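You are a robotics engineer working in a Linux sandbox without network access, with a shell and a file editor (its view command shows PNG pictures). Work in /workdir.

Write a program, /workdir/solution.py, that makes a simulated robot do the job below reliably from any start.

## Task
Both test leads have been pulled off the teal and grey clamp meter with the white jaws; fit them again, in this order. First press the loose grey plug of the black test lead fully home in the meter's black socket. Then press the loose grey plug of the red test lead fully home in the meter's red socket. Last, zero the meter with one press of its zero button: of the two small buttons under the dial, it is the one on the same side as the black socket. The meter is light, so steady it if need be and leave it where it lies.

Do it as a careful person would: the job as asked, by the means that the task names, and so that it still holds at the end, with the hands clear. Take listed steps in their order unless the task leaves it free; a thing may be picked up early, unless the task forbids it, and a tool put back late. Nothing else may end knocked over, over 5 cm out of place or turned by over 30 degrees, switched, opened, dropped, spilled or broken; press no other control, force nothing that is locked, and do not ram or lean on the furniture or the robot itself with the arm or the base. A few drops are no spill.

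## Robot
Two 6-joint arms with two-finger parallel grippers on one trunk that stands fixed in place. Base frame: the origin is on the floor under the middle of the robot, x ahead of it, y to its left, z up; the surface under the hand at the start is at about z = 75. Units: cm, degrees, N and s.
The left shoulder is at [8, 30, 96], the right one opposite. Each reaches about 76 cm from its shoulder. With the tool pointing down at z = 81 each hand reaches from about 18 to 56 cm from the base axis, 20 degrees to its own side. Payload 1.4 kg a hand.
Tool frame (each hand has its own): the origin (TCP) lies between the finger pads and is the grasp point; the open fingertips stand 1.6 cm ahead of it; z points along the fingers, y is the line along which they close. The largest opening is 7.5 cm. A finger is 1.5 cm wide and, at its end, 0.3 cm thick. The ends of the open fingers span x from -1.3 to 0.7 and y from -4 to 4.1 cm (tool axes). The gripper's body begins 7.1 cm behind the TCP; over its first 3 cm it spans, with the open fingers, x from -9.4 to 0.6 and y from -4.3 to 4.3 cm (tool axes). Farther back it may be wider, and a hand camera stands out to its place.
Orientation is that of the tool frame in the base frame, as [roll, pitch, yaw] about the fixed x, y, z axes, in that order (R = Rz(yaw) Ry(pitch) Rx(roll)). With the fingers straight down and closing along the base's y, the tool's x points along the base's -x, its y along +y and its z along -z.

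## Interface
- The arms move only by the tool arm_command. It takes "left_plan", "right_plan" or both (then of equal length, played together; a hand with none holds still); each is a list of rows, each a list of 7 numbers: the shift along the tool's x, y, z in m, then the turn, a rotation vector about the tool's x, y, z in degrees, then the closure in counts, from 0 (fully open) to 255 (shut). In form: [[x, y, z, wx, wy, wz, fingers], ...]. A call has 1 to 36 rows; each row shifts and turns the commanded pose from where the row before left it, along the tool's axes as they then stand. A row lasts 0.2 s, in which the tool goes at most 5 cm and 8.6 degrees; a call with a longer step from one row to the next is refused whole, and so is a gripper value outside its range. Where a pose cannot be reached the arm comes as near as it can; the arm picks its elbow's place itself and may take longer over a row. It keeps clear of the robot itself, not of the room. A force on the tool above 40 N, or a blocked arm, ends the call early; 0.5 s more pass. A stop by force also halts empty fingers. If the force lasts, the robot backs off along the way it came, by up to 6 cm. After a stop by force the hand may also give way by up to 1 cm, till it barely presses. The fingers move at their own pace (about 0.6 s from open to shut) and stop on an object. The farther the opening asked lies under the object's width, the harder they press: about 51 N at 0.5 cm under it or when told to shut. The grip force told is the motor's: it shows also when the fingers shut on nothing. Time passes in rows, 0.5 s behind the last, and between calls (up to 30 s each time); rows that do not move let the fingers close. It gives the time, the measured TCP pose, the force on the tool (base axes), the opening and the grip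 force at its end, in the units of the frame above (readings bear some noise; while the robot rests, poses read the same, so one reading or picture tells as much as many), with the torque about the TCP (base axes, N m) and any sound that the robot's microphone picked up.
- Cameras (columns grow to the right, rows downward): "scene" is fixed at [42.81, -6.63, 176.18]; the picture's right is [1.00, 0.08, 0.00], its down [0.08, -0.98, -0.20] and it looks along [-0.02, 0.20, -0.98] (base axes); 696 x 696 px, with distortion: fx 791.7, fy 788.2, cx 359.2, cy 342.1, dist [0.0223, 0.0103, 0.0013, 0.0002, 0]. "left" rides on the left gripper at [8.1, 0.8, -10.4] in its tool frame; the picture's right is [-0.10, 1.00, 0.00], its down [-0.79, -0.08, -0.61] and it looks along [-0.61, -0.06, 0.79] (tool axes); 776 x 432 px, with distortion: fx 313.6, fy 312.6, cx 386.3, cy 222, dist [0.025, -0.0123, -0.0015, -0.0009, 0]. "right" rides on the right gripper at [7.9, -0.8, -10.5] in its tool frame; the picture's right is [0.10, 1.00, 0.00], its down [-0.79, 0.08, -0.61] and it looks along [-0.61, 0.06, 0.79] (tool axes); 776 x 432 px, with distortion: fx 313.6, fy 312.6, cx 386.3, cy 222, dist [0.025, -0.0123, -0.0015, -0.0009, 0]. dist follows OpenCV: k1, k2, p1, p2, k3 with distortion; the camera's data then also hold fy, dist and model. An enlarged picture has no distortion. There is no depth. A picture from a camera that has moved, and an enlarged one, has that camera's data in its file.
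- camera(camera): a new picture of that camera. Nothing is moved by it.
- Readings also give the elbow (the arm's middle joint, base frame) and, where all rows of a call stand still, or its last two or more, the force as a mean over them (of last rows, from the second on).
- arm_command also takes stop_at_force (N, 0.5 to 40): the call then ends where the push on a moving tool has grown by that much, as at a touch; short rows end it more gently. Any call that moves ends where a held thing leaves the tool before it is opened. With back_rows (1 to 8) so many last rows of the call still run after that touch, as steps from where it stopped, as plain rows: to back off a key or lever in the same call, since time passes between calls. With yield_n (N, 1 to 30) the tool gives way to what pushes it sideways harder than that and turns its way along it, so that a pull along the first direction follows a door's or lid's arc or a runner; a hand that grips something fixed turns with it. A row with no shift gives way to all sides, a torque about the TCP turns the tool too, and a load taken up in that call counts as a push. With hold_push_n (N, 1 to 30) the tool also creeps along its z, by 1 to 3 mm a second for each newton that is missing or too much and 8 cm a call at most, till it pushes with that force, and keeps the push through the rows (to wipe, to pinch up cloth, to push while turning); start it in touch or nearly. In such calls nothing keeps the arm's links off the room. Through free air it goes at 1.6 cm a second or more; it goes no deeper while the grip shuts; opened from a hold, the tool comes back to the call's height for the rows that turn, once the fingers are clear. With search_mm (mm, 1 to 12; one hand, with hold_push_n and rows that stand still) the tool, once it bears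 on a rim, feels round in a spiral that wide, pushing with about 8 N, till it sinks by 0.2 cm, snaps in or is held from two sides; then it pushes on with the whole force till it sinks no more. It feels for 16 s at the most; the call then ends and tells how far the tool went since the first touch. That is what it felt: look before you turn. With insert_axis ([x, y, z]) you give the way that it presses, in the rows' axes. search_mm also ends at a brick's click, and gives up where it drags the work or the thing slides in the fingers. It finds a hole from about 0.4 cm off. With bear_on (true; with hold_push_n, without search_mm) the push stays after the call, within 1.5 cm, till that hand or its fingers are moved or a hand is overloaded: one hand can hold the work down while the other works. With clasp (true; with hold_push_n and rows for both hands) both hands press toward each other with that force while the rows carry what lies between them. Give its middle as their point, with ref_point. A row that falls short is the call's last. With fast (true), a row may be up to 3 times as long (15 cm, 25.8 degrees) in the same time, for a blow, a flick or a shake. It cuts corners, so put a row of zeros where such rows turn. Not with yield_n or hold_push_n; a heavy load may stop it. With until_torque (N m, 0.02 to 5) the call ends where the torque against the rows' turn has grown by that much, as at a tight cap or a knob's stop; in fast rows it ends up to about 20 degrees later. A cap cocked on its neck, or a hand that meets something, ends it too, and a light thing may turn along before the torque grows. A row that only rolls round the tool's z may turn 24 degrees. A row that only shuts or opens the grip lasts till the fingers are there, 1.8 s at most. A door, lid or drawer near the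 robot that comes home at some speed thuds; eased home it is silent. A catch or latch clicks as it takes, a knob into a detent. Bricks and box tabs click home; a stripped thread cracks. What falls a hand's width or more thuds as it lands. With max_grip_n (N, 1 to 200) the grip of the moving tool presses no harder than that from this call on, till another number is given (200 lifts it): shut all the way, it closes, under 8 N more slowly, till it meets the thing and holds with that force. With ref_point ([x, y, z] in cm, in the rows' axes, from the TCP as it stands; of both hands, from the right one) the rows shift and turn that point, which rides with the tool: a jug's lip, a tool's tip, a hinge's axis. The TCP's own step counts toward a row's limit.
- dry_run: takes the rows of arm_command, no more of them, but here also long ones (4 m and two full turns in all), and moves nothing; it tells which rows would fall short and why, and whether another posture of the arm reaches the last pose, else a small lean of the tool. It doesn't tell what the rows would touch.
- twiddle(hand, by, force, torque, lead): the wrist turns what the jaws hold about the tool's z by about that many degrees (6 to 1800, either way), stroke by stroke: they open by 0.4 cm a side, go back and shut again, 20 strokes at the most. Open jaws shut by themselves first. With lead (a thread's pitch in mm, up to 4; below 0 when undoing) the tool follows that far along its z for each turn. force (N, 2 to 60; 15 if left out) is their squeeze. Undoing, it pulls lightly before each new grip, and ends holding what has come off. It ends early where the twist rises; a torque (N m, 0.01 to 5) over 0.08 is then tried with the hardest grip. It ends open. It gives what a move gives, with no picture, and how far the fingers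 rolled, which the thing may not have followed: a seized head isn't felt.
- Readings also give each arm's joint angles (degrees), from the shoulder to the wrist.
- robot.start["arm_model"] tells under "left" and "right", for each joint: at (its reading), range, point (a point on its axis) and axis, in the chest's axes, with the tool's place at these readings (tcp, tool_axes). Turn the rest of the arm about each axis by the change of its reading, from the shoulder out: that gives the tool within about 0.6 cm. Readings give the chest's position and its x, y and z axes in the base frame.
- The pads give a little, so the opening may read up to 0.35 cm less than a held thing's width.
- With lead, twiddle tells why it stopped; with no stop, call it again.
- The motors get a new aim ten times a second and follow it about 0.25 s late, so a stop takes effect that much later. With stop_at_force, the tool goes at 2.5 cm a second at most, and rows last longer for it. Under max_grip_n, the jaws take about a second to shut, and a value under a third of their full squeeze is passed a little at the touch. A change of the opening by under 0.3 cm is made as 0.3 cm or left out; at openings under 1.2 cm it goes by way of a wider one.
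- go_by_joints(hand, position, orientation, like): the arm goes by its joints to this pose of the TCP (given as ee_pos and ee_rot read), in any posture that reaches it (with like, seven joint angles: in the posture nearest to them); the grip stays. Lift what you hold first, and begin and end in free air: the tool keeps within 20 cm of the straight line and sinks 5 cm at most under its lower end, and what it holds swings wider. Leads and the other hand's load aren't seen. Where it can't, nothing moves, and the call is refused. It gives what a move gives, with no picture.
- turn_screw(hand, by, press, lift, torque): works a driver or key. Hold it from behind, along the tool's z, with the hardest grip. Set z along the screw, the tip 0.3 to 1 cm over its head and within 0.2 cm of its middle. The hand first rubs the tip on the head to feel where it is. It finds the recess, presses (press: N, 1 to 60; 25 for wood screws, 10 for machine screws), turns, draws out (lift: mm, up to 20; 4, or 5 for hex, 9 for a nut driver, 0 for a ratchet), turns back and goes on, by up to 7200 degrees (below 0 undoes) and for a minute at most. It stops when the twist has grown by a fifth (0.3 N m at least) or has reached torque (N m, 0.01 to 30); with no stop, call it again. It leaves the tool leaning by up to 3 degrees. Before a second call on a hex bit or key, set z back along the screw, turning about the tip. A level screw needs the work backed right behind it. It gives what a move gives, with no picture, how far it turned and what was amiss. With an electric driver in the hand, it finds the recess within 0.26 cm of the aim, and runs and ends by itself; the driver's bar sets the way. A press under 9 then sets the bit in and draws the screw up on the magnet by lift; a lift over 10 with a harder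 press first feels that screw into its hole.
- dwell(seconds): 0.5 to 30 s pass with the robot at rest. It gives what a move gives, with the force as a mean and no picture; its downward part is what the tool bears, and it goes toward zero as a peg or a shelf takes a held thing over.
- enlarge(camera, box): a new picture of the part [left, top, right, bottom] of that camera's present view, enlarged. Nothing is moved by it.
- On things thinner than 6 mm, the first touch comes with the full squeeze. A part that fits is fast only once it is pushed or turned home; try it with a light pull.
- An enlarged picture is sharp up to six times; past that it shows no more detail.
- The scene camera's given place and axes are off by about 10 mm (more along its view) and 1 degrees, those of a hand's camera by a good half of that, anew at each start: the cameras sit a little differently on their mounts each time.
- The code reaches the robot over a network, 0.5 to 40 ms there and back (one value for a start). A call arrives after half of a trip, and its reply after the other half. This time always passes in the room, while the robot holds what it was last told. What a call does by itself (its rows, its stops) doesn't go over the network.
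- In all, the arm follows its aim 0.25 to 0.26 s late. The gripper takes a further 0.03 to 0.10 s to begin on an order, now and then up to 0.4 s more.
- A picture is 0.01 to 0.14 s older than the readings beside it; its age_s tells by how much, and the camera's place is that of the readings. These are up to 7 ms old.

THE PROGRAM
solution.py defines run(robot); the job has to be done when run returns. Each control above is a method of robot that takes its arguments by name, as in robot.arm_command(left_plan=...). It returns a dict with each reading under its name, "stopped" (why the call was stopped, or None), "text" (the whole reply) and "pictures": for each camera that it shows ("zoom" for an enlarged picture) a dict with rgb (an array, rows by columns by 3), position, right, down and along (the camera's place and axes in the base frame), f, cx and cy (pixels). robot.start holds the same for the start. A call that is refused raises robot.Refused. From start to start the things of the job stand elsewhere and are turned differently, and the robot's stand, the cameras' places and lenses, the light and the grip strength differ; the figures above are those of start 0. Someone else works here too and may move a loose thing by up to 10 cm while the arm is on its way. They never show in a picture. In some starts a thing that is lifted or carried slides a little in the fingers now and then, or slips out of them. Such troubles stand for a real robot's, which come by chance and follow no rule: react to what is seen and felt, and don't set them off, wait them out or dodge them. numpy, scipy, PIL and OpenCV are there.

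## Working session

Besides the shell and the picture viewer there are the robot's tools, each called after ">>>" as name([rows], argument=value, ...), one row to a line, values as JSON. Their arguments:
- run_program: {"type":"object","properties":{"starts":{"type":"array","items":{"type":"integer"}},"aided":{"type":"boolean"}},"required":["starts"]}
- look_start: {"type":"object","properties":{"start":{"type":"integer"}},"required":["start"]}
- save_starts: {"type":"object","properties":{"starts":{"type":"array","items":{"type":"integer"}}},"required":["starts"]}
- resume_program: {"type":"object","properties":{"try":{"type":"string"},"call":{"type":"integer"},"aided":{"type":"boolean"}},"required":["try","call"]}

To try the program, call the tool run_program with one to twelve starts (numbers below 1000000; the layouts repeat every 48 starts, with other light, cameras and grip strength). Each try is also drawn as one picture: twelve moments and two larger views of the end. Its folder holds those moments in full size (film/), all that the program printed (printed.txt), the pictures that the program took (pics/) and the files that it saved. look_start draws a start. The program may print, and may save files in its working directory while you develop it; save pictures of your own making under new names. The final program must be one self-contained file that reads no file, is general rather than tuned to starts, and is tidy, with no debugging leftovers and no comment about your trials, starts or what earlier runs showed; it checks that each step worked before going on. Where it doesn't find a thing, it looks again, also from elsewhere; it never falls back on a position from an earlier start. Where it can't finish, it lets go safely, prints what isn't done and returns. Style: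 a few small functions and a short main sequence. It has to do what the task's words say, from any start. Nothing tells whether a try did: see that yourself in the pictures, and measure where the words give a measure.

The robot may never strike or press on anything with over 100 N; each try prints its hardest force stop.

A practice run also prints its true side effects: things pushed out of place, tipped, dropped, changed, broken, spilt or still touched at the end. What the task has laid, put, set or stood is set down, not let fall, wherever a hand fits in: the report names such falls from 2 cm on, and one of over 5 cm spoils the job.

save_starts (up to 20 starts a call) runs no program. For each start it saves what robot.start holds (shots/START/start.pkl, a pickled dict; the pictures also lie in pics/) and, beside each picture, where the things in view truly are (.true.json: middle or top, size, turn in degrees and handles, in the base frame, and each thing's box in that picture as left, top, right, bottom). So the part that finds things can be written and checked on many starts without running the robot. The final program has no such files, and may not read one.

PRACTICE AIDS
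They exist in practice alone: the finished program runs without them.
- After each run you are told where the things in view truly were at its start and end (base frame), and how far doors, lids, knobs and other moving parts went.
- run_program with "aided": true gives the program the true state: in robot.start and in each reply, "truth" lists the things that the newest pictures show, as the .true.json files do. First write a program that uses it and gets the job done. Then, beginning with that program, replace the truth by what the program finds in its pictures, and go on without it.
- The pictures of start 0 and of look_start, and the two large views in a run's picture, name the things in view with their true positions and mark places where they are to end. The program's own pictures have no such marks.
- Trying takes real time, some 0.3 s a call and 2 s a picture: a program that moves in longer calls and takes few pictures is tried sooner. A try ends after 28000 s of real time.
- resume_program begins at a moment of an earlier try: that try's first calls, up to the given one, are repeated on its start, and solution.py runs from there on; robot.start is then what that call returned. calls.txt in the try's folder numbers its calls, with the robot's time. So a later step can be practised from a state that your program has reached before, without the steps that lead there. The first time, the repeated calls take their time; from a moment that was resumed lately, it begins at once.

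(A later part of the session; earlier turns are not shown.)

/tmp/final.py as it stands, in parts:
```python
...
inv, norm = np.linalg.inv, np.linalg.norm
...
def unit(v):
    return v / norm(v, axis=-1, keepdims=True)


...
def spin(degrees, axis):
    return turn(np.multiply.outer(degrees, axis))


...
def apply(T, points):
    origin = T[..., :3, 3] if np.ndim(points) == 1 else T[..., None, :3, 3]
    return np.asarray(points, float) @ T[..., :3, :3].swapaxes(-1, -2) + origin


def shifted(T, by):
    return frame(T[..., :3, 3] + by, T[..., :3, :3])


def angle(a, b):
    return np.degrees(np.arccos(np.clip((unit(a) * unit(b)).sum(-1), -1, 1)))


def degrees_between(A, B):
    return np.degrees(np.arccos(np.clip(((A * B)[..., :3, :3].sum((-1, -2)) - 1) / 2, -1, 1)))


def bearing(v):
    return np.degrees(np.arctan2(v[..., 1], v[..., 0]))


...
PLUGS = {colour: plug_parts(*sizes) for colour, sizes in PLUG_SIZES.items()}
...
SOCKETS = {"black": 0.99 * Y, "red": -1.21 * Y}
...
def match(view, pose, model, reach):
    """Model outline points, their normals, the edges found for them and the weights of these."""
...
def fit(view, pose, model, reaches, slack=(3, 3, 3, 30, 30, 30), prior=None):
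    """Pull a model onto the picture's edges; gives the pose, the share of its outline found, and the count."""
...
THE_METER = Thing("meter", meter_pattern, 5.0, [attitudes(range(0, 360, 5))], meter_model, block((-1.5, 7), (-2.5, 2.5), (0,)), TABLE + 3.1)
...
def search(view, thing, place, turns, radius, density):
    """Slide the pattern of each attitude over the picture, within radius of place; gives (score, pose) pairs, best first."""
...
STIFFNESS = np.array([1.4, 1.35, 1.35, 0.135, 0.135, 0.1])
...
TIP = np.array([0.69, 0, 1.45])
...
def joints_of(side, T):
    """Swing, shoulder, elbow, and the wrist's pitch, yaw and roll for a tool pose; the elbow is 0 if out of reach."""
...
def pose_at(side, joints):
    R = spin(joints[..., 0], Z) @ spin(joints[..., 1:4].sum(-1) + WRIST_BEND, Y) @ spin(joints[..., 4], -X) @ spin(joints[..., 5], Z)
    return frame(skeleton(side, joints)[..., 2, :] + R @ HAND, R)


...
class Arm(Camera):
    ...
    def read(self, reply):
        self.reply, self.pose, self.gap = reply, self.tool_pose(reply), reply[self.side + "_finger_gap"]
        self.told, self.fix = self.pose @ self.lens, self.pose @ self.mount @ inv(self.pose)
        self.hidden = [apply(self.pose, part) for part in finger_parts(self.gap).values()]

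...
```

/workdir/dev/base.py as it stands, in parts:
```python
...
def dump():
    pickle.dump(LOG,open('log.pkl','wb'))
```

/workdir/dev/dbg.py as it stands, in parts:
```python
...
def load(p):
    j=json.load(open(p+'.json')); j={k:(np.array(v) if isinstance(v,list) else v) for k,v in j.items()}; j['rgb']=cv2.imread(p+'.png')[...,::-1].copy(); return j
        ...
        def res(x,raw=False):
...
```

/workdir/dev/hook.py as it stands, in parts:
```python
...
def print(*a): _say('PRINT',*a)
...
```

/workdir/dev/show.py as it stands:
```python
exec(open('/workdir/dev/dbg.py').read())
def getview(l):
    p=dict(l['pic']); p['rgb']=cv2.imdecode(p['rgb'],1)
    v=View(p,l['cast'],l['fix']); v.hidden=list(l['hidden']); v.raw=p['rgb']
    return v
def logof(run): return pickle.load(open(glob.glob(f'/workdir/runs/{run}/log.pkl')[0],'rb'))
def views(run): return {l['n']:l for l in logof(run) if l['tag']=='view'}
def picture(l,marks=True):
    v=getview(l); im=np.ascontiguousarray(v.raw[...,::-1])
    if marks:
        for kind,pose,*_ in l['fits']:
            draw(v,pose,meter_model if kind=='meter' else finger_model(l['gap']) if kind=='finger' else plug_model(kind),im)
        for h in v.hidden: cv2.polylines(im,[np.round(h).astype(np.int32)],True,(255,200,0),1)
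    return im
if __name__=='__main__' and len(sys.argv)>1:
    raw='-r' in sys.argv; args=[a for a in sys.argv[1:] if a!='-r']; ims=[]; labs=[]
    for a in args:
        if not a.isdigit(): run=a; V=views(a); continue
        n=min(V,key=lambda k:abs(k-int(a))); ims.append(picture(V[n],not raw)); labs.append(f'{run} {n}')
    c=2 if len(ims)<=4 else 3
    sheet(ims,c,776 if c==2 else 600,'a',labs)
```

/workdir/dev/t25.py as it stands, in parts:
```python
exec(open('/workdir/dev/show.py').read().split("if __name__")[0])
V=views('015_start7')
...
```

View /workdir/viz/a.png

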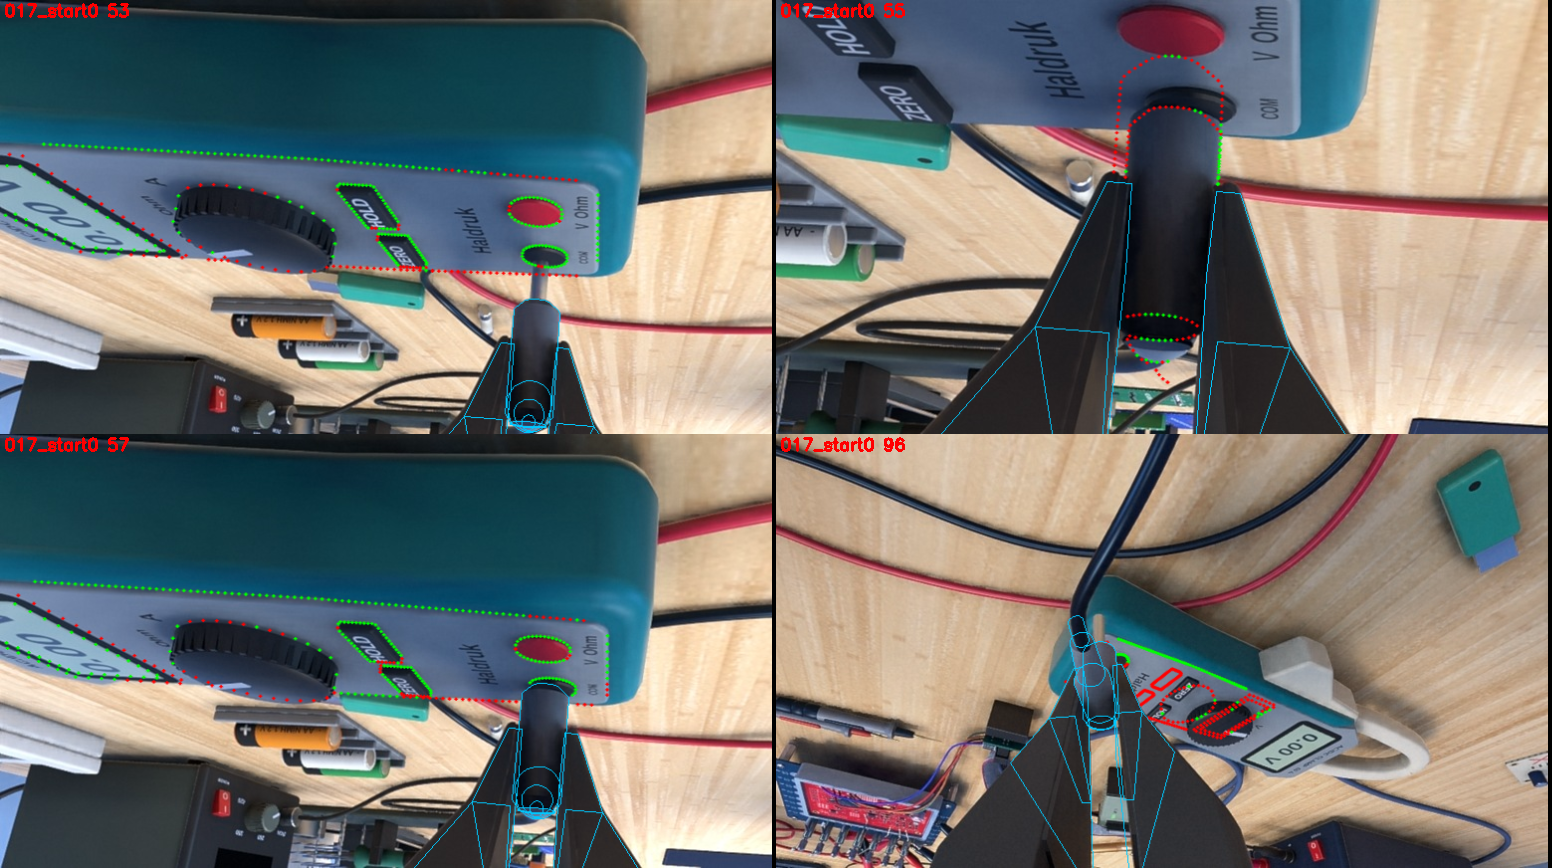

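```bash
cd /workdir; cat > dev/t30.py <<'EOF'
exec(open('/workdir/dev/show.py').read().replace("__name__=='__main__'","False"))
import re
for run in sorted(glob.glob('/workdir/runs/01[5-9]_start*')+glob.glob('/workdir/runs/02*_start*')):
    run=run.split('/')[-1]
    if len(sys.argv)>1 and not any(run.startswith(a) for a in sys.argv[1:]): continue
    try: L=logof(run)
    except Exception: continue
    txt=open(f'/workdir/runs/{run}/log.txt').read().split('\n')
    M={l['n']:l for l in L if l['tag']=='move'}
    for line in txt:
        m=re.match(r' *(\d+) +[\d.]+ (HEARD snap|STOPPED.*blocked|PRESS False)',line)
        if m:
            n=int(m[1]); k=n if 'snap' in m[2] else n-1
            if k not in M: continue
            l=M[k]; dq=joints_of(l['side'],l['aim'])-joints_of(l['side'],l['pose'])
            j=joints_of(l['side'],l['pose']); tip=TIP+[0,0,0.5]
            sinks=apply(pose_at(l['side'],j),tip)[2]-apply(pose_at(l['side'],j+0.1*np.eye(6)),tip)[:,2]
            per=sinks/100/np.radians(0.1)/STIFFNESS
            print(run,n,m[2][:12],l['side'][0],f"lag {norm((l['aim']-l['pose'])[:3,3]):.1f} rot {degrees_between(l['aim'],l['pose']):.0f} dq",dq.round(0),f"N~{(dq@per)/(per@per):.0f}", f"cm/N {norm((pose_at(l['side'],j+per)-l['pose'])[:3,3]):.2f}")
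EOF
python3 dev/t30.py
```

```text
015_start13 120 HEARD snap l lag 6.9 rot 11 dq [ 0.  6.  2.  2. -4.  0.] N~17 cm/N 0.41
015_start13 189 HEARD snap l lag 9.2 rot 14 dq [0. 8. 3. 3. 0. 0.] N~21 cm/N 0.44
015_start13 214 PRESS False l lag 4.2 rot 8 dq [ 0.  3.  1.  3. -3.  0.] N~9 cm/N 0.51
015_start7 55 HEARD snap l lag 8.9 rot 13 dq [0. 6. 4. 3. 3. 1.] N~18 cm/N 0.51
015_start7 165 PRESS False r lag 13.3 rot 21 dq [0. 9. 6. 6. 5. 1.] N~26 cm/N 0.54
015_start7 191 PRESS False r lag 13.5 rot 21 dq [0. 9. 7. 6. 5. 1.] N~25 cm/N 0.54
015_start7 217 PRESS False r lag 13.2 rot 21 dq [0. 9. 6. 5. 4. 1.] N~25 cm/N 0.53
017_start0 60 STOPPED stop r lag 10.2 rot 17 dq [ 0.  5.  4.  7. -5.  0.] N~13 cm/N 0.78
017_start0 327 STOPPED stop r lag 10.1 rot 17 dq [-0.  6.  3.  8. -5.  0.] N~13 cm/N 0.77
017_start0 379 HEARD snap r lag 9.1 rot 15 dq [-0.  6.  2.  7. -1.  0.] N~14 cm/N 0.71
017_start0 445 STOPPED stop l lag 11.3 rot 20 dq [ 0.  6.  2. 12. -2.  0.] N~14 cm/N 0.88
017_start0 500 STOPPED stop r lag 10.9 rot 18 dq [ 0.  7.  4.  7.  4. -0.] N~18 cm/N 0.64
017_start12 73 HEARD snap r lag 7.7 rot 11 dq [ 0.  6.  4. -0.  4. -0.] N~16 cm/N 0.46
017_start12 121 HEARD snap r lag 0.4 rot 1 dq [ 0.  0.  0. -1.  0.  0.] N~-1 cm/N 0.54
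017_start13 70 HEARD snap l lag 7.6 rot 13 dq [ 0.  6.  3.  3. -4. -0.] N~17 cm/N 0.46
017_start13 125 HEARD snap l lag 5.5 rot 8 dq [0. 5. 2. 0. 1. 0.] N~13 cm/N 0.42
017_start2 77 HEARD snap r lag 9.3 rot 16 dq [ 0.  6.  4.  5. -6.  0.] N~17 cm/N 0.57
017_start2 127 HEARD snap l lag 7.4 rot 11 dq [-0.  6.  3.  1. -5. -0.] N~17 cm/N 0.44
017_start3 124 HEARD snap l lag 11.4 rot 20 dq [ 0.  7.  3.  9. -0. -0.] N~19 cm/N 0.68
017_start3 190 HEARD snap r lag 8.8 rot 15 dq [ 0.  5.  4.  6.  2. -1.] N~13 cm/N 0.68
017_start6 65 HEARD snap l lag 7.5 rot 11 dq [ 0.  6.  3.  1.  6. -0.] N~16 cm/N 0.45
017_start6 118 HEARD snap l lag 7.1 rot 10 dq [0. 6. 3. 1. 1. 0.] N~17 cm/N 0.42
017_start7 55 HEARD snap l lag 8.8 rot 13 dq [0. 6. 5. 2. 3. 0.] N~17 cm/N 0.50
017_start7 115 PRESS False r lag 13.4 rot 22 dq [-0. 10.  5.  6.  7.  2.] N~26 cm/N 0.55
017_start7 133 HEARD snap r lag 10.0 rot 16 dq [0. 7. 3. 6. 5. 1.] N~18 cm/N 0.59
017_start8 54 HEARD snap r lag 7.2 rot 10 dq [-0.  6.  3.  1.  1.  0.] N~18 cm/N 0.41
017_start8 105 PRESS False r lag 12.0 rot 21 dq [ 0.  8.  5.  8. -3.  0.] N~27 cm/N 0.48
017_start8 122 HEARD snap r lag 6.9 rot 12 dq [-0.  5.  2.  5. -2.  0.] N~14 cm/N 0.52
```

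```bash
cd /workdir; awk '($1>=324 && $1<=326) || ($1>=442 && $1<=444) || ($1>=495 && $1<=500)' runs/017_start0/log.txt | grep -v fit | cut -c1-170 | sed 's/  */ /g'; echo; awk '$1>=108 && $1<=135' runs/017_start7/log.txt | cut -c1-170 | sed 's/  */ /g' | grep -v 'fit right red'; echo;  awk '$1>=97 && $1<=123' runs/017_start8/log.txt | cut -c1-170 | sed 's/  */ /g'| grep -v 'fit right red'
```

```text
325 556.8 move r 11 [54.58 -0.35 80.27] h83 t43 r1 lag [-2.74 -2.29 -4.6 ] F [4. 1.8 7.2] gap 0.99 lee22
326 559.1 move r 9 [54.42 -0.49 80.08] h83 t42 r0 lag [-5.09 -4.28 -7.63] F [ 2.1 1.7 13. ] gap 0.99 lee23
443 726.0 move l 10 [53.08 -3.19 82.06] h0 t37 r-7 lag [-3.61 2.66 -5. ] F [ 1.8 -0.9 2.9] gap 0.98 lee27
444 728.5 move l 10 [52.8 -3.14 81.67] h-0 t36 r-6 lag [-6.61 4.76 -7.85] F [1.2 0.5 7.8] gap 0.98 lee28
497 794.0 move r 11 [53.45 -2.05 80.39] h3 t27 r-4 lag [-3. -1.22 -3.87] F [0.9 1.7 7.9] gap 0.98 lee20
498 796.1 move r 8 [53.18 -2.14 80.21] h2 t26 r-4 lag [-5.23 -2.35 -6.37] F [ 3.3 3. 14.5] gap 0.98 lee21
499 797.8 move r 6 [53.06 -2.26 80.09] h2 t26 r-4 lag [-6.86 -3.08 -7.86] F [-0.1 1.5 18.6] gap 0.98 lee22
500 800.0 STOPPED stopped in row 6 (right hand): the arm was blocked; the commanded pose is now the measured one
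500 800.0 text stopped in row 6 (right hand): the arm was blocked; the commanded pose is now the measured one
500 800.0 PRINT Starting this step again: the right arm has stopped, as stopped in row 6 (right hand): the arm was blocked; the commanded pose is now the measured one.
500 800.0 BEGIN lay_down

109 168.9 fit right meter [50.4 1.41 78.35] z[-0. 0.17 0.99] h-80 0.75 163 moved [ 0.08 -0.03 -0.02] 0
110 171.4 move r 8 [48.66 1.54 80.32] h18 t23 r-10 lag [-2.38 -1.16 -3.51] F [-2.7 -2.9 6.7] gap 0.99 lee20
111 173.3 move r 7 [48.54 1.57 80.18] h18 t22 r-10 lag [-4.27 -2.16 -5.85] F [ 0.8 1.9 14. ] gap 0.99 lee21
112 174.8 move r 5 [48.5 1.49 80.11] h18 t22 r-10 lag [-5.63 -2.78 -7.31] F [ 0.8 1.9 16.9] gap 0.99 lee21
113 176.3 move r 5 [48.35 1.44 80.02] h18 t22 r-10 lag [-6.92 -3.47 -8.65] F [-1.7 -1.9 21.3] gap 0.99 lee22
114 177.8 move r 5 [48.12 1.37 79.8 ] h18 t22 r-10 lag [-8.16 -4.16 -9.75] F [ 1.1 0.6 24.7] gap 0.99 lee22
115 181.3 move r 15 [48.77 1.53 80.66] h18 t23 r-10 lag [-0. -0. -0.21] F [-7. -6.7 -0.5] gap 0.99 lee19
115 181.3 PRESS False
116 182.7 move r 4 [48.71 1.31 81.59] h18 t22 r-11 lag [0.06 0.22 0.66] F [5.9 5.7 0.5] gap 0.99 lee18
116 182.7 settle [-0.07 0.39 0.47] 2.4
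117 184.8 move r 8 [48.78 1.87 83.36] h19 t25 r-9 lag [-0.12 -0. -0.63] F [-1. -0.1 0.7] gap 0.99 lee21
119 184.8 fit right meter [50.27 1.46 78.36] z[0. 0.17 0.99] h-80 0.76 224 moved [-0.12 0.04 0.01] 0
119 184.8 nudge [-0.41 -0.25 -1.18]
120 186.5 move r 4 [48.3 1.56 81.95] h18 t24 r-9 lag [-0.05 0.07 -0.41] F [-3.1 -3.8 -0.6] gap 0.99 lee22
122 186.5 fit right meter [50.31 1.51 78.34] z[0. 0.17 0.99] h-80 0.74 186 moved [ 0.03 0.06 -0.02] 0
122 186.5 nudge [ 0.14 -0.04 -0.75]
123 188.0 move r 3 [48.48 1.68 81.48] h18 t25 r-9 lag [-0.1 -0.08 -0.7 ] F [-2. -1.2 0.9] gap 0.99 lee22
125 188.0 fit right meter [50.33 1.46 78.35] z[0. 0.17 0.99] h-80 0.76 187 moved [ 0.03 -0.05 0.01] 0
125 188.0 nudge [ 0.08 -0.32 -1.47]
126 191.0 move r 7 [48.53 1.44 80.73] h18 t25 r-10 lag [-0.1 -0.16 -1.45] F [ 0.4 -0.5 3.7] gap 0.99 lee24
126 191.0 nudge [ 0.01 -0.06 -0.73]
127 192.3 move r 4 [48.59 1.43 80.62] h18 t25 r-10 lag [-0.15 -0.21 -2.08] F [0.7 0.5 7.6] gap 0.99 lee24
129 192.3 fit right meter [50.49 1.39 78.25] z[-0. 0.17 0.99] h-80 0.70 151 moved [ 0.16 -0.07 -0.1 ] 0
130 192.3 fit right meter [50.43 1.38 78.23] z[0.02 0.19 0.98] h-80 0.70 195 moved [ 0.09 -0.08 -0.11] 2
131 196.7 move r 7 [48.43 1.45 80.5 ] h18 t25 r-10 lag [-2.56 -1.36 -3.6 ] F [-2. -2.3 7.2] gap 0.99 lee24
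132 198.7 move r 7 [48.3 1.45 80.37] h18 t25 r-10 lag [-4.62 -2.49 -5.96] F [ 2.1 1.9 13. ] gap 0.99 lee25
133 200.2 HEARD snap
133 200.2 move r 5 [48.14 1.39 80.18] h18 t24 r-10 lag [-5.99 -3.23 -7.29] F [ 0.4 -0.4 17.4] gap 0.99 lee26
134 202.9 move r 11 [48.54 1.36 80.59] h18 t25 r-10 lag [0.05 0.07 0.03] F [-10.5 -9.6 0.6] gap 0.99 lee23
134 202.9 PRESS True
134 202.9 INSERT True
135 205.0 move r 3 [48.51 1.41 80.6 ] h18 t25 r-10 lag [0.08 0.02 0.02] F [0.6 0.2 0.2] gap 1.8 lee23

 98 130.3 fit right meter [47.83 -6.44 77.47] z[0.02 0.07 1. ] h-19 0.68 145 moved [ 0.01 0.13 -0.05] 0
 99 130.3 fit right meter [47.84 -6.45 77.46] z[0.02 0.07 1. ] h-20 0.71 196 moved [ 0.02 0.13 -0.06] 0
100 135.3 move r 7 [47.27 -8.1 79.6 ] h70 t23 r-0 lag [-2.49 -1.45 -2.84] F [1.4 0.8 8.2] gap 0.98 lee39
101 137.2 move r 7 [47.17 -8.22 79.52] h70 t23 r-0 lag [-4.4 -2.57 -4.65] F [ 0.1 0.7 13. ] gap 0.98 lee40
102 138.7 move r 5 [47.03 -8.25 79.51] h70 t23 r-0 lag [-5.64 -3.39 -5.78] F [ 1. -0.1 18.2] gap 0.98 lee40
103 140.2 move r 5 [46.79 -8.27 79.34] h70 t22 r0 lag [-6.81 -4.24 -6.64] F [-1.2 -1.3 21. ] gap 0.98 lee41
104 141.8 move r 5 [46.61 -8.38 79.09] h70 t22 r1 lag [-8.07 -5. -7.32] F [ 0.6 0.2 24.3] gap 0.98 lee41
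105 144.9 move r 13 [47.21 -8.19 79.69] h70 t23 r-0 lag [ 0.1 0.23 -0.07] F [ 2.2 1.7 -0.7] gap 0.98 lee38
105 144.9 PRESS False
106 146.2 move r 4 [46.83 -8.17 80.49] h70 t23 r1 lag [0.48 0.21 0.93] F [-0.7 -0.1 -3.9] gap 0.98 lee37
106 146.2 settle [0.41 0.22 0.79] 1.4
107 148.4 move r 8 [47.73 -7.89 82.78] h70 t25 r-0 lag [-0.04 0.1 -0.56] F [-0.4 -1.2 0.8] gap 0.98 lee37
109 148.4 fit right meter [47.77 -6.67 77.49] z[0.02 0.06 1. ] h-19 0.62 185 moved [-0.06 -0.22 0.03] 1
110 148.4 fit right meter [47.77 -6.68 77.48] z[0.02 0.07 1. ] h-20 0.71 263 moved [-0.06 -0.23 0.02] 0
110 148.4 settle [-0.59 -0.45 -1.43] 1.5
111 153.2 move r 7 [47.3 -8.25 81.49] h70 t24 r-1 lag [-0.2 0.05 -0.7 ] F [-0.5 -0.8 1.1] gap 0.98 lee38
113 153.2 fit right meter [47.74 -6.55 77.48] z[0.02 0.06 1. ] h-19 0.71 173 moved [-0.04 0.12 -0. ] 1
113 153.2 nudge [-0.18 0.04 -1.13]
114 154.8 move r 4 [47.17 -8.16 80.42] h70 t24 r-1 lag [-0.26 -0. -0.77] F [0.4 1.5 2.1] gap 0.98 lee39
116 154.8 fit right meter [47.75 -6.44 77.45] z[0.02 0.07 1. ] h-19 0.71 162 moved [ 0.02 0.11 -0.03] 0
116 154.8 nudge [-0.07 0.05 -1.25]
117 156.9 move r 6 [47.19 -8.12 79.83] h70 t24 r-1 lag [-0.36 0. -1.45] F [2.3 0.1 6. ] gap 0.98 lee40
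119 156.9 fit right meter [47.76 -6.38 77.44] z[0.02 0.07 1. ] h-19 0.69 146 moved [ 0. 0.07 -0.01] 0
120 156.9 fit right meter [47.76 -6.38 77.44] z[0.02 0.07 1. ] h-20 0.71 194 moved [ 0.01 0.06 -0.01] 1
121 161.5 move r 7 [47.12 -8.26 79.76] h70 t24 r-1 lag [-2.55 -1.49 -2.82] F [1.1 1.8 7.3] gap 0.98 lee40
122 163.4 HEARD snap
122 163.4 move r 7 [46.95 -8.34 79.63] h70 t24 r-1 lag [-4.45 -2.7 -4.58] F [ 0.1 0.4 11.9] gap 0.98 lee41
123 165.5 move r 8 [47.23 -8.25 79.74] h70 t24 r-1 lag [-0.04 0.13 0.09] F [ 0.1 -0.3 0.1] gap 0.98 lee39
123 165.5 PRESS True
123 165.5 INSERT True
```

```bash
cd /workdir; awk '$1>=80 && $1<=120' runs/017_start8/log.txt | grep 'fit right red' | cut -c1-170 | sed 's/  */ /g' | tail -14;  python3 dev/show.py 017_start8 94 97 115 118
```

```text
 80 103.5 fit right red [ 32.11 -14.25 81.4 ] z[-0.06 0.01 1. ] h-74 0.67 46 moved [-0.01 -0.05 0.03] 1
 80 103.5 fit right red [ 32.15 -14.35 81.42] z[-0.08 0.04 1. ] h-74 0.69 44 moved [ 0.02 -0.15 0.05] 2
 83 107.5 fit right red [47.93 -5.98 82.47] z[ 0.04 -0.03 1. ] h-114 0.66 46 moved [0.06 0.1 0.06] 2
 83 107.5 fit right red [47.96 -5.94 82.45] z[ 0.03 -0.04 1. ] h-114 0.70 50 moved [0.09 0.15 0.04] 2
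 85 114.2 fit right red [48.07 -7.5 79.85] z[-0.01 0.09 1. ] h-110 0.71 49 moved [-0.03 -0.09 -0.03] 2
 85 114.2 fit right red [48.07 -7.51 79.85] z[-0.01 0.1 1. ] h-110 0.71 50 moved [-0.04 -0.09 -0.02] 2
 89 120.0 fit right red [47.42 -7.72 79.47] z[0.02 0.08 1. ] h-110 0.77 53 moved [-0. -0.1 0.05] 0
 93 124.1 fit right red [47.47 -7.77 78.53] z[0.01 0.09 1. ] h-110 0.74 51 moved [ 0.02 -0.03 0. ] 1
 93 124.1 fit right red [47.47 -7.77 78.53] z[0. 0.09 1. ] h-110 0.74 51 moved [ 0.02 -0.04 0. ] 1
 97 130.3 fit right red [47.5 -7.67 77.69] z[0. 0.09 1. ] h-110 0.84 57 moved [ 0.01 0. -0. ] 0
108 148.4 fit right red [47.92 -7.44 80.82] z[0.02 0.04 1. ] h-110 0.79 55 moved [-0.01 0.1 -0.04] 1
112 153.2 fit right red [47.48 -7.88 79.55] z[0.01 0.07 1. ] h-110 0.76 53 moved [-0.02 -0.04 0.03] 0
115 154.8 fit right red [47.35 -7.86 78.51] z[0. 0.08 1. ] h-110 0.76 53 moved [ 0.01 -0.06 0.02] 0
118 156.9 fit right red [47.35 -7.78 77.92] z[-0.01 0.08 1. ] h-110 0.83 56 moved [-0.03 0.04 0.01] 0
```

View /workdir/viz/a.png

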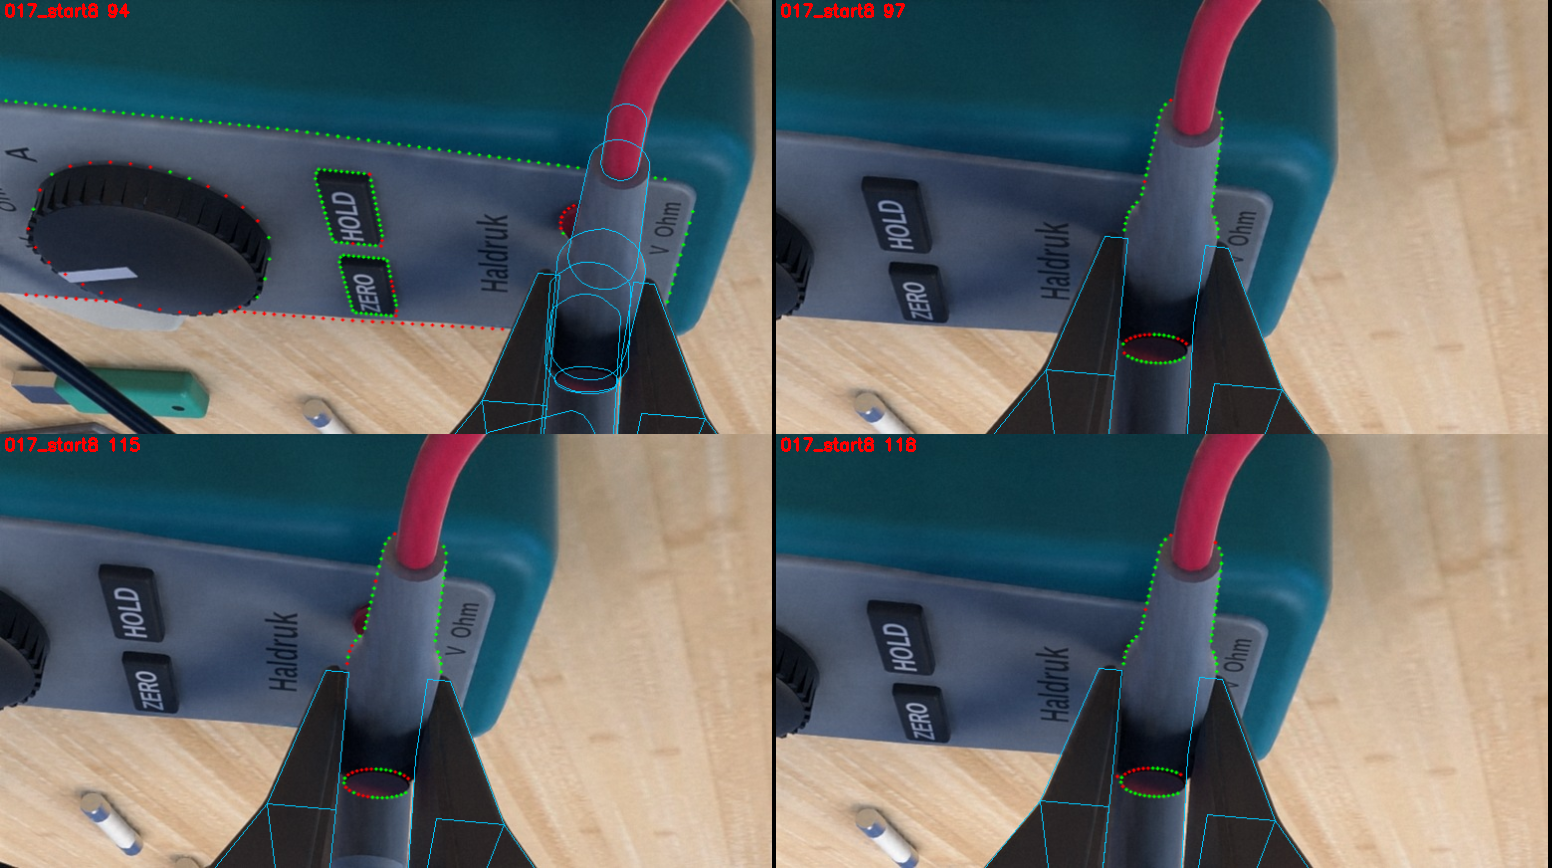

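```bash
cd /workdir; cat > dev/t31.py <<'EOF'
exec(open('/workdir/dev/show.py').read().replace("__name__=='__main__'","False"))
import re
def offs(V,n):
    ks=sorted(k for k in V if k<=n); 
    m=next(k for k in ks[::-1] if V[k]['fits'] and V[k]['fits'][-1][0]=='meter')
    p=next(k for k in ks[::-1] if k<m and V[k]['fits'] and V[k]['fits'][-1][0] in PLUGS)
    meter=V[m]['fits'][-1][1]; c,plug,share,cnt,g=max(V[p]['fits'],key=lambda f:f[2]*f[3])
    if share<=0.6: plug=g
    loc=inv(meter)@plug; d=loc[:3,3]-SOCKETS[c]; eye=apply(inv(meter),getview(V[m]).position)-SOCKETS[c]
    s=unit(eye*[1,1,0]); l=np.cross(Z,s)
    return c,np.array([d@s,d@l,d[2]]),90-angle(eye,Z),angle(loc[:3,2],Z),loc[:3,0]@s,share,p,bearing(s)
for run in sorted(glob.glob('/workdir/runs/0*_start*')):
    run=run.split('/')[-1]
    if not any(run.startswith(a) for a in sys.argv[1:]): continue
    V=views(run); txt=open(f'/workdir/runs/{run}/log.txt').read().split('\n')
    for line in txt:
        m=re.match(r' *(\d+) +[\d.]+ (PRESS \w+|STOPPED.*blocked)',line)
        if m:
            try:
                c,d,el,ang,tail,share,p,b=offs(V,int(m[1])); h=offs(V,p-1)[1]
            except Exception as e: continue
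            if int(m[1])-p<14 and d[2]<1: print(run[-8:],m[1],m[2][:11],V[p]['cam'][0],c,'hover',h,'touch',d,f'elev {el:.0f} ang {ang:.0f} tail {tail:.0f} from {b:.0f} sh {share:.2f}')
EOF
python3 dev/t31.py 015 017
```

```text
_start13 121 PRESS True l black hover [-0.07  0.07  0.84] touch [0.12 0.04 0.31] elev 38 ang 1 tail -1 from 154 sh 0.80
_start13 190 PRESS True l red hover [-0.01 -0.01  1.13] touch [-0.16 -0.02  0.4 ] elev 49 ang 1 tail -1 from 62 sh 0.27
5_start7 56 PRESS True l black hover [0.09 0.07 0.65] touch [ 0.03 -0.03  0.33] elev 47 ang 1 tail 1 from -151 sh 0.77
5_start7 165 PRESS False r red hover [-0.03 -0.02  0.6 ] touch [ 0.06 -0.01  0.21] elev 34 ang 1 tail 1 from -60 sh 0.93
5_start7 191 PRESS False r red hover [-0.   -0.06  0.7 ] touch [ 0.04 -0.07  0.17] elev 32 ang 1 tail 1 from -62 sh 0.94
5_start7 217 PRESS False r red hover [-0.09 -0.06  1.12] touch [ 0.07 -0.14  0.15] elev 33 ang 0 tail 1 from -54 sh 0.94
7_start0 60 STOPPED sto r black hover [-0.06  0.07  1.22] touch [-0.08  0.16  0.04] elev 20 ang 1 tail -1 from -97 sh 0.37
7_start0 327 STOPPED sto r black hover [-0.01 -0.08  0.65] touch [-0.2   0.02  0.2 ] elev 14 ang 3 tail -1 from -97 sh 0.39
7_start0 380 PRESS True r black hover [ 0.02 -0.04  0.95] touch [0.01 0.04 0.27] elev 30 ang 2 tail -1 from -118 sh 0.56
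7_start0 445 STOPPED sto l red hover [-0.18  0.11  0.51] touch [-0.11  0.04  0.13] elev 30 ang 1 tail 1 from 180 sh 0.93
7_start0 500 STOPPED sto r red hover [-0.04 -0.13  0.76] touch [-0.09  0.    0.07] elev 29 ang 2 tail 1 from -179 sh 0.91
_start12 74 PRESS True r black hover [0.19 0.08 1.07] touch [0.01 0.02 0.27] elev 58 ang 1 tail -1 from -113 sh 0.59
_start12 121 PRESS True r red hover [0.02 0.02 0.72] touch [-0.09  0.24  0.23] elev 35 ang 3 tail 1 from -171 sh 0.76
_start13 71 PRESS True l black hover [ 0.05 -0.01  0.69] touch [ 0.06 -0.04  0.32] elev 59 ang 1 tail -1 from -45 sh 0.80
_start13 126 PRESS True l red hover [ 0.07 -0.03  0.96] touch [-0.   -0.02  0.32] elev 52 ang 1 tail -1 from 83 sh 0.74
7_start2 78 PRESS True r black hover [-0.08 -0.08  0.78] touch [-0.1   0.25  0.32] elev 33 ang 1 tail -1 from -26 sh 0.60
7_start2 128 PRESS True l red hover [ 0.04 -0.08  0.99] touch [ 0.24 -0.09  0.48] elev 53 ang 1 tail -1 from 69 sh 0.58
7_start3 125 PRESS True l black hover [-0.07 -0.04  1.14] touch [-0.22  0.01  0.2 ] elev 32 ang 1 tail 1 from 158 sh 0.75
7_start3 191 PRESS True r red hover [-0.09  0.03  0.69] touch [ 0.07 -0.03  0.25] elev 33 ang 1 tail -1 from -174 sh 0.54
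7_start6 66 PRESS True l black hover [0.12 0.01 0.95] touch [-0.01  0.06  0.16] elev 60 ang 1 tail -1 from -94 sh 0.79
7_start6 119 PRESS True l red hover [ 0.16 -0.01  0.83] touch [-0.25  0.01  0.17] elev 45 ang 1 tail -1 from 91 sh 0.54
7_start7 56 PRESS True l black hover [0.02 0.11 0.7 ] touch [-0.01  0.02  0.24] elev 47 ang 0 tail 1 from -173 sh 0.75
7_start7 115 PRESS False r red hover [ 0.07 -0.06  0.98] touch [ 0.06 -0.04  0.18] elev 32 ang 2 tail 1 from -78 sh 0.96
7_start7 134 PRESS True r red hover [ 0.28 -0.09  1.21] touch [ 0.25 -0.01  0.41] elev 29 ang 2 tail 1 from -78 sh 0.92
7_start8 55 PRESS True r black hover [-0.02 -0.01  0.89] touch [ 0.01 -0.03  0.27] elev 42 ang 1 tail -1 from -136 sh 0.80
7_start8 105 PRESS False r red hover [0.1  0.07 0.93] touch [0.07 0.09 0.14] elev 30 ang 1 tail 1 from -87 sh 0.84
7_start8 123 PRESS True r red hover [0.33 0.07 0.95] touch [0.27 0.07 0.38] elev 30 ang 2 tail 1 from -87 sh 0.83
```

```bash
cd /workdir; awk '$1>=195 && $1<=208' runs/017_start3/log.txt | cut -c1-150 | sed 's/  */ /g' | head -12; awk '$1>=270 && $1<=292' runs/017_start3/log.txt | cut -c1-150 | sed 's/  */ /g'; python3 dev/show.py 017_start3 197 273 287 017_start0 196
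```

```text
195 312.6 fit scene meter [53.33 -3.56 78.31] z[0.06 0.04 1. ] h-7 0.73 353 moved [-0.58 -0.29 -0.93] 6
195 312.6 SURVEY [53.34 -3.56 78.1 ] z[0.06 0.04 1. ] h-7 ['black', 'red'] False
195 312.6 BEGIN zero_meter
196 318.0 move r 18 [57.33 -3.2 85.24] h23 t31 r-1 lag [-0.18 0.52 0.35] F [-9.2 -5.4 -1.3] gap 0.0 lee16
197 318.0 fit right meter [70.01 -1.11 74.19] z[ 0.16 -0.02 0.99] h-7 0.35 127 moved [16.67 2.45 -3.91] 7
198 324.8 move r 4 [57.39 -3.15 91.29] h23 t31 r-1 lag [-0.24 0.47 0.3 ] F [-11.6 -6.8 -1.7] gap 0.0 lee6
203 324.8 fit right meter [58.57 0.38 74.75] z[-0.04 0.32 0.95] h-25 0.21 83 moved [ 1.58 1.18 -3.35] 20
204 324.8 fit right meter [62.73 -3.38 78.82] z[ 0.22 -0.1 0.97] h-3 0.25 101 moved [ 0.43 -0.39 0.72] 15
205 324.8 fit right meter [58.84 -4.51 78.77] z[-0. 0.35 0.94] h105 0.11 34 moved [-0.45 -0.21 0.67] 21
206 324.8 fit right meter [62.43 10.83 79.76] z[-0.01 0.48 0.88] h33 0.15 47 moved [-1.84 -1.17 1.66] 33
207 324.8 fit right meter [63.53 9.03 79.48] z[-0.14 0.12 0.98] h112 0.08 36 moved [0.25 0.04 1.38] 21
208 324.8 fit right meter [60.48 -4.3 81.11] z[ 0.27 -0.12 0.95] h-2 0.26 101 moved [-3.93 1.1 3.01] 24
270 530.6 fit scene meter [53.33 -3.56 78.36] z[0.06 0.04 1. ] h-7 0.72 333 moved [-0.01 0. 0.26] 0
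270 530.6 SURVEY [53.34 -3.56 78.1 ] z[0.06 0.04 1. ] h-7 ['black', 'red'] False
270 530.6 BEGIN zero_meter
271 536.9 move r 18 [57.15 -3.4 85.24] h23 t30 r-1 lag [0.03 0.74 0.33] F [-10. -5.8 -0.7] gap 0.0 lee15
272 536.9 fit right meter [71.45 -0.62 73.21] z[ 0.14 -0.02 0.99] h-7 0.32 119 moved [18.11 2.93 -4.89] 6
273 542.9 move r 4 [57.39 -3.27 91.27] h23 t30 r-1 lag [-0.21 0.61 0.3 ] F [-1.9 -2.5 -0.8] gap 0.0 lee4
278 542.9 fit right meter [58.49 0.47 74.79] z[-0.03 0.34 0.94] h-26 0.19 74 moved [ 1.52 0.84 -3.31] 20
279 542.9 fit right meter [59.52 -4.35 77.87] z[0.08 0.22 0.97] h104 0.09 33 moved [-0.32 -0.15 -0.23] 15
280 542.9 fit right meter [62.88 11.84 78.95] z[-0.03 0.49 0.87] h33 0.14 45 moved [-2.52 -0.53 0.85] 34
281 542.9 fit right meter [62.85 -3.35 78.82] z[ 0.22 -0.1 0.97] h-3 0.26 103 moved [ 0.04 -0.46 0.72] 15
282 542.9 fit right meter [65.38 12.01 76.57] z[-0.17 0.07 0.98] h119 0.08 35 moved [ 1.96 2.6 -1.53] 15
283 542.9 fit right meter [54.56 -2.8 79.33] z[-0.01 -0.02 1. ] h-8 0.73 229 moved [-2.22 0.94 1.23] 3
283 542.9 settle [ 0.6 0.97 -6.64] 9.4
284 571.7 move r 10 [57.65 -2.41 83.66] h32 t30 r1 lag [0.15 0.7 1.28] F [11.9 5.9 0.3] gap 0.0 lee13
285 571.7 fit right meter [55.88 -1.32 77.08] z[-0.08 0.1 0.99] h-13 0.15 54 moved [ 1.32 1.47 -2.25] 10
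286 571.7 fit right meter [54.01 -3.27 79.26] z[-0.01 -0.03 1. ] h-8 0.66 257 moved [-0.55 -0.48 -0.06] 0
286 571.7 nudge [-0.14 -0.37 -1.8 ]
287 576.0 move r 5 [57.45 -2.68 82.19] h32 t30 r0 lag [0.18 0.61 0.93] F [3.7 1.2 1.3] gap 0.0 lee16
288 576.0 fit right meter [53.95 -3.3 79.22] z[-0.01 -0.03 1. ] h-8 0.68 227 moved [-0.07 -0.02 -0.04] 0
289 576.0 fit right meter [53.94 -3.3 79.22] z[-0.01 -0.03 1. ] h-8 0.70 243 moved [-0.07 -0.03 -0.04] 0
289 576.0 nudge [ 0. -0.07 -1.47]
290 580.0 HEARD click
290 580.0 move r 6 [57.44 -2.7 80.97] h32 t30 r0 lag [0.19 0.56 0.66] F [4.1 2.9 1.1] gap 0.0 lee17
291 580.7 move r 1 [57.53 -2.9 80.94] h32 t30 r0 lag [-0.09 0.2 0.03] F [6.2 3.7 3. ] gap 0.0 lee18
291 580.7 PRESS True
291 580.7 DONE zero_meter
292 582.2 HEARD click
292 582.2 move r 5 [56.86 -3.33 83.89] h32 t28 r-0 lag [0.51 0.51 2.08] F [-6.2 -2.4 -1.9] gap 0.0 lee13
```

View /workdir/viz/a.png

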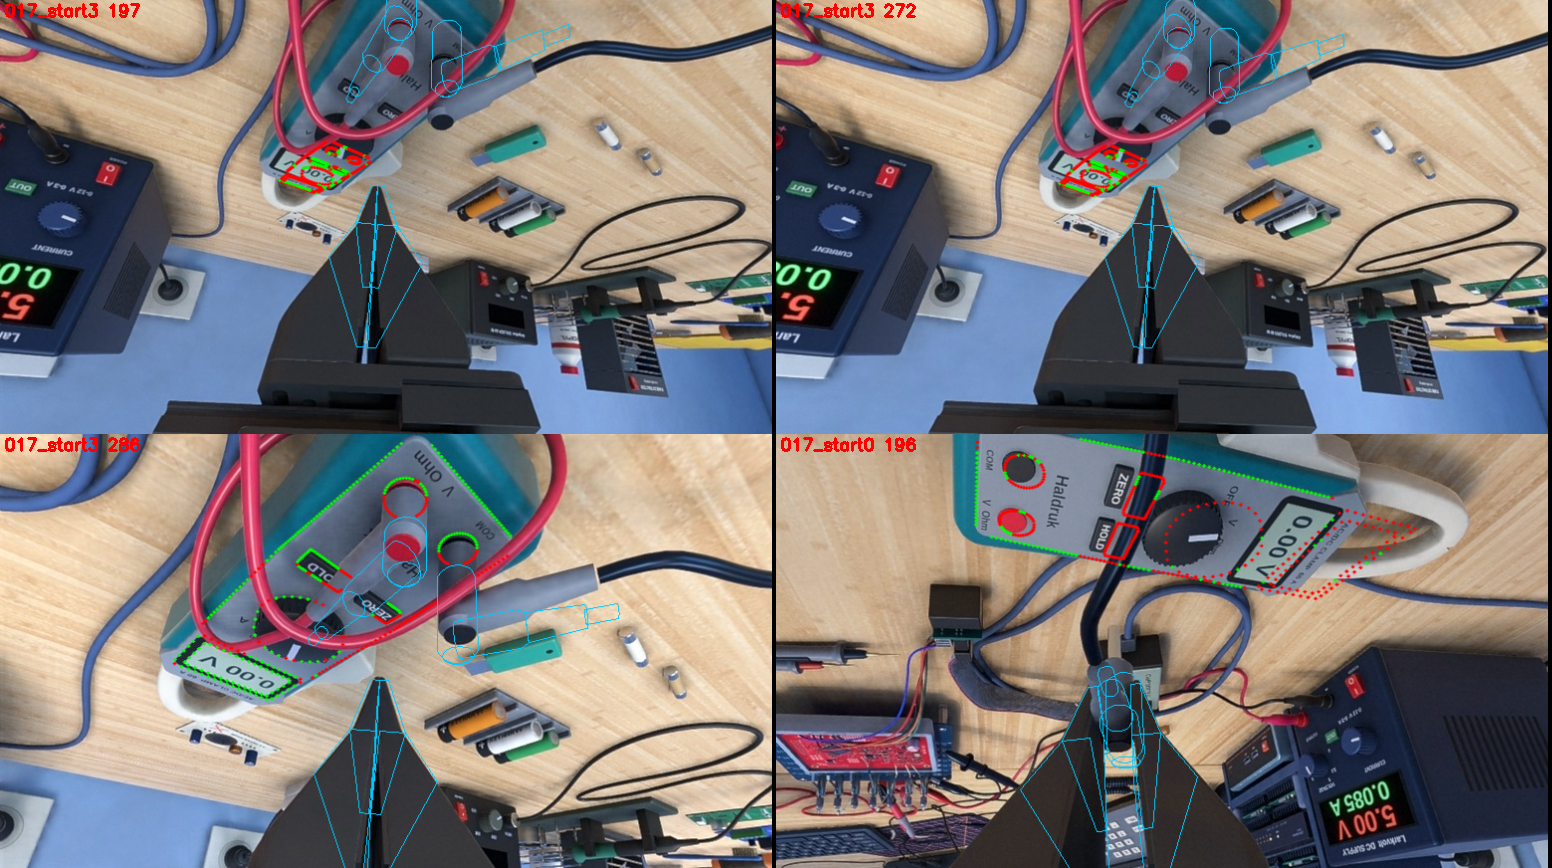

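```bash
cd /workdir; cat dev/dbg.py | head -40; cat > dev/t32.py <<'EOF'
# collect hand-camera views in which the meter was to be recognised, with a reference pose from many starts
exec(open('/workdir/dev/show.py').read().replace("__name__=='__main__'","False"))
import os
path='/workdir/dev/mviews.pkl'
S=pickle.load(open(path,'rb')) if os.path.exists(path) else {}
for run in sorted(glob.glob('/workdir/runs/0*_start*')):
    run=run.split('/')[-1]
    if not any(run.startswith(a) for a in sys.argv[1:]): continue
    V=views(run); last=-9; bad=0
    for n,l in sorted(V.items()):
        if l['cam']=='scene' or not l['fits'] or l['fits'][0][0]!='meter': continue
        first=n-last>8 ; last=n
        if not first or (run,n) in S: continue
        v=getview(l); _,pose,share,count,guess=l['fits'][0]
        if share<0.6:
            bad+=1
            if bad>4: continue
            rng=np.random.default_rng(0); res=[]
            for dz in (-1.5,0,1.5,3):
                for s,p in search(v,THE_METER,guess[:3,3]+dz*Z,guess[:3,:3]@spin(np.array([-8,0,8]),Z),7,5.0)[:4]: res.append(fit(v,p,meter_model,(0.8,0.5,0.4,0.3,0.2,0.1,0.05,0.03)))
            for k in range(40):
                res.append(fit(v,shifted(guess,rng.normal(0,1.2,3)),meter_model,(0.8,0.5,0.4,0.3,0.2,0.1,0.05,0.03)))
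            pose,share,count=max(res,key=lambda r:r[1]*r[2]); print(run,n,'ref',f'{share:.2f} {count:.0f}',(pose-guess)[:3,3],f'{degrees_between(pose,guess):.0f}')
        if share>0.55: S[run,n]=(l,pose,guess)
pickle.dump(S,open(path,'wb')); print(len(S))
EOF
time python3 dev/t32.py 015 017
```

```text
import pickle,json,time,sys,glob
for n in ('p1_geom','p2_shapes','p3_vision','p4_arm','p5_plan','sheet'): exec(open(f'/workdir/dev/{n}.py').read())
np.set_printoptions(precision=2, suppress=True, linewidth=170)
def load(p):
    j=json.load(open(p+'.json')); j={k:(np.array(v) if isinstance(v,list) else v) for k,v in j.items()}; j['rgb']=cv2.imread(p+'.png')[...,::-1].copy(); return j
def undist(p):
    K=np.array([[p['f'],0,p['cx']],[0,p['fy'],p['cy']],[0,0,1]]); K2=K.copy(); K2[1,1]=p['f']
    q=dict(p); q['rgb']=cv2.undistort(p['rgb'],K,np.array(p['dist']),None,K2); return q
def pose_of(r,hand): return frame(r[hand+'_ee_pos'],Rotation.from_euler('xyz',r[hand+'_ee_rot'],degrees=True).as_matrix())
def draw(view,pose,model,im=None,reach=3):
    if im is None: im=np.ascontiguousarray(np.clip(view.rgb[...,::-1]*165,0,255).astype(np.uint8))
    f=match(view,pose,model,reach)
    if f is None: return im
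    P,N,E,W=f; uv=view.project(apply(pose,P)); m=abs(((uv-E)*N).sum(1))
    for p,w,e in zip(uv,W,m): cv2.circle(im,(int(p[0]*16),int(p[1]*16)),18,(0,255,0) if w>.5 and e<1.3 else (0,0,255),-1,cv2.LINE_AA,4)
    return im

def bundle(items,params,free,make,model_of,install,reaches=(5,4,3,2.5,2.5),dof=6,prior=None,sig=None):
    """items: [view,pose,key]; make(params,key)->parts; install(params) sets globals"""
    from scipy.sparse import lil_matrix
    p0=dict(params)
    for reach in reaches:
        install(params); D=[]
        for v,pose,key in items:
            TRACE.clear(); f=match(v,pose,model_of(key),reach); D.append((f,list(TRACE)))
        def res(x,raw=False):
            p=dict(params); p.update(zip(free,x[:len(free)])); out=[]; cache={}
            for i,((v,pose,key),(f,tr)) in enumerate(zip(items,D)):
                if key not in cache: cache[key]=make(p,key)
                parts=cache[key]; s=np.zeros(6); s[:dof]=x[len(free)+dof*i:len(free)+dof*i+dof]
                P=np.vstack([parts[n][a]*(1-w)+parts[n][b]*w for n,a,b,w in tr])
                m=((v.project(apply(pose@frame(s[:3],turn(s[3:]*10)),P))-f[2])*f[1]).sum(1)
                out.append(m[f[3]>.5] if raw else np.sqrt(f[3]*np.log1p((m/max(reach/4,.5))**2))*np.sign(m))
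            if not raw: out.append([(p[k]-p0[k])/(sig or {}).get(k,0.3) for k in free])
            return np.concatenate(out)
        x0=np.r_[[params[k] for k in free],np.zeros(dof*len(items))]
        r=least_squares(res,x0,method='lm',max_nfev=15*len(x0))
        x=r.x; e=res(x,True); params.update(zip(free,map(float,x[:len(free)])))
        for i,it in enumerate(items):
            s=np.zeros(6); s[:dof]=x[len(free)+dof*i:len(free)+dof*i+dof]; it[1]=it[1]@frame(s[:3],turn(s[3:]*10))
017_start0 96 ref 0.39 102 [ 0.38 -1.07  4.7 ] 19
017_start0 187 ref 0.38 152 [ 2.85 -5.21  1.17] 15
017_start0 241 ref 0.82 312 [ 1.69 -3.57  2.12] 8
017_start3 73 ref 0.86 322 [0.91 0.3  1.05] 7
017_start3 152 ref 0.47 75 [1.02 0.27 1.21] 7
017_start3 197 ref 0.61 202 [0.72 0.4  1.09] 6
42
real	1m41.688s
user	1m41.552s
sys	0m0.268s
```

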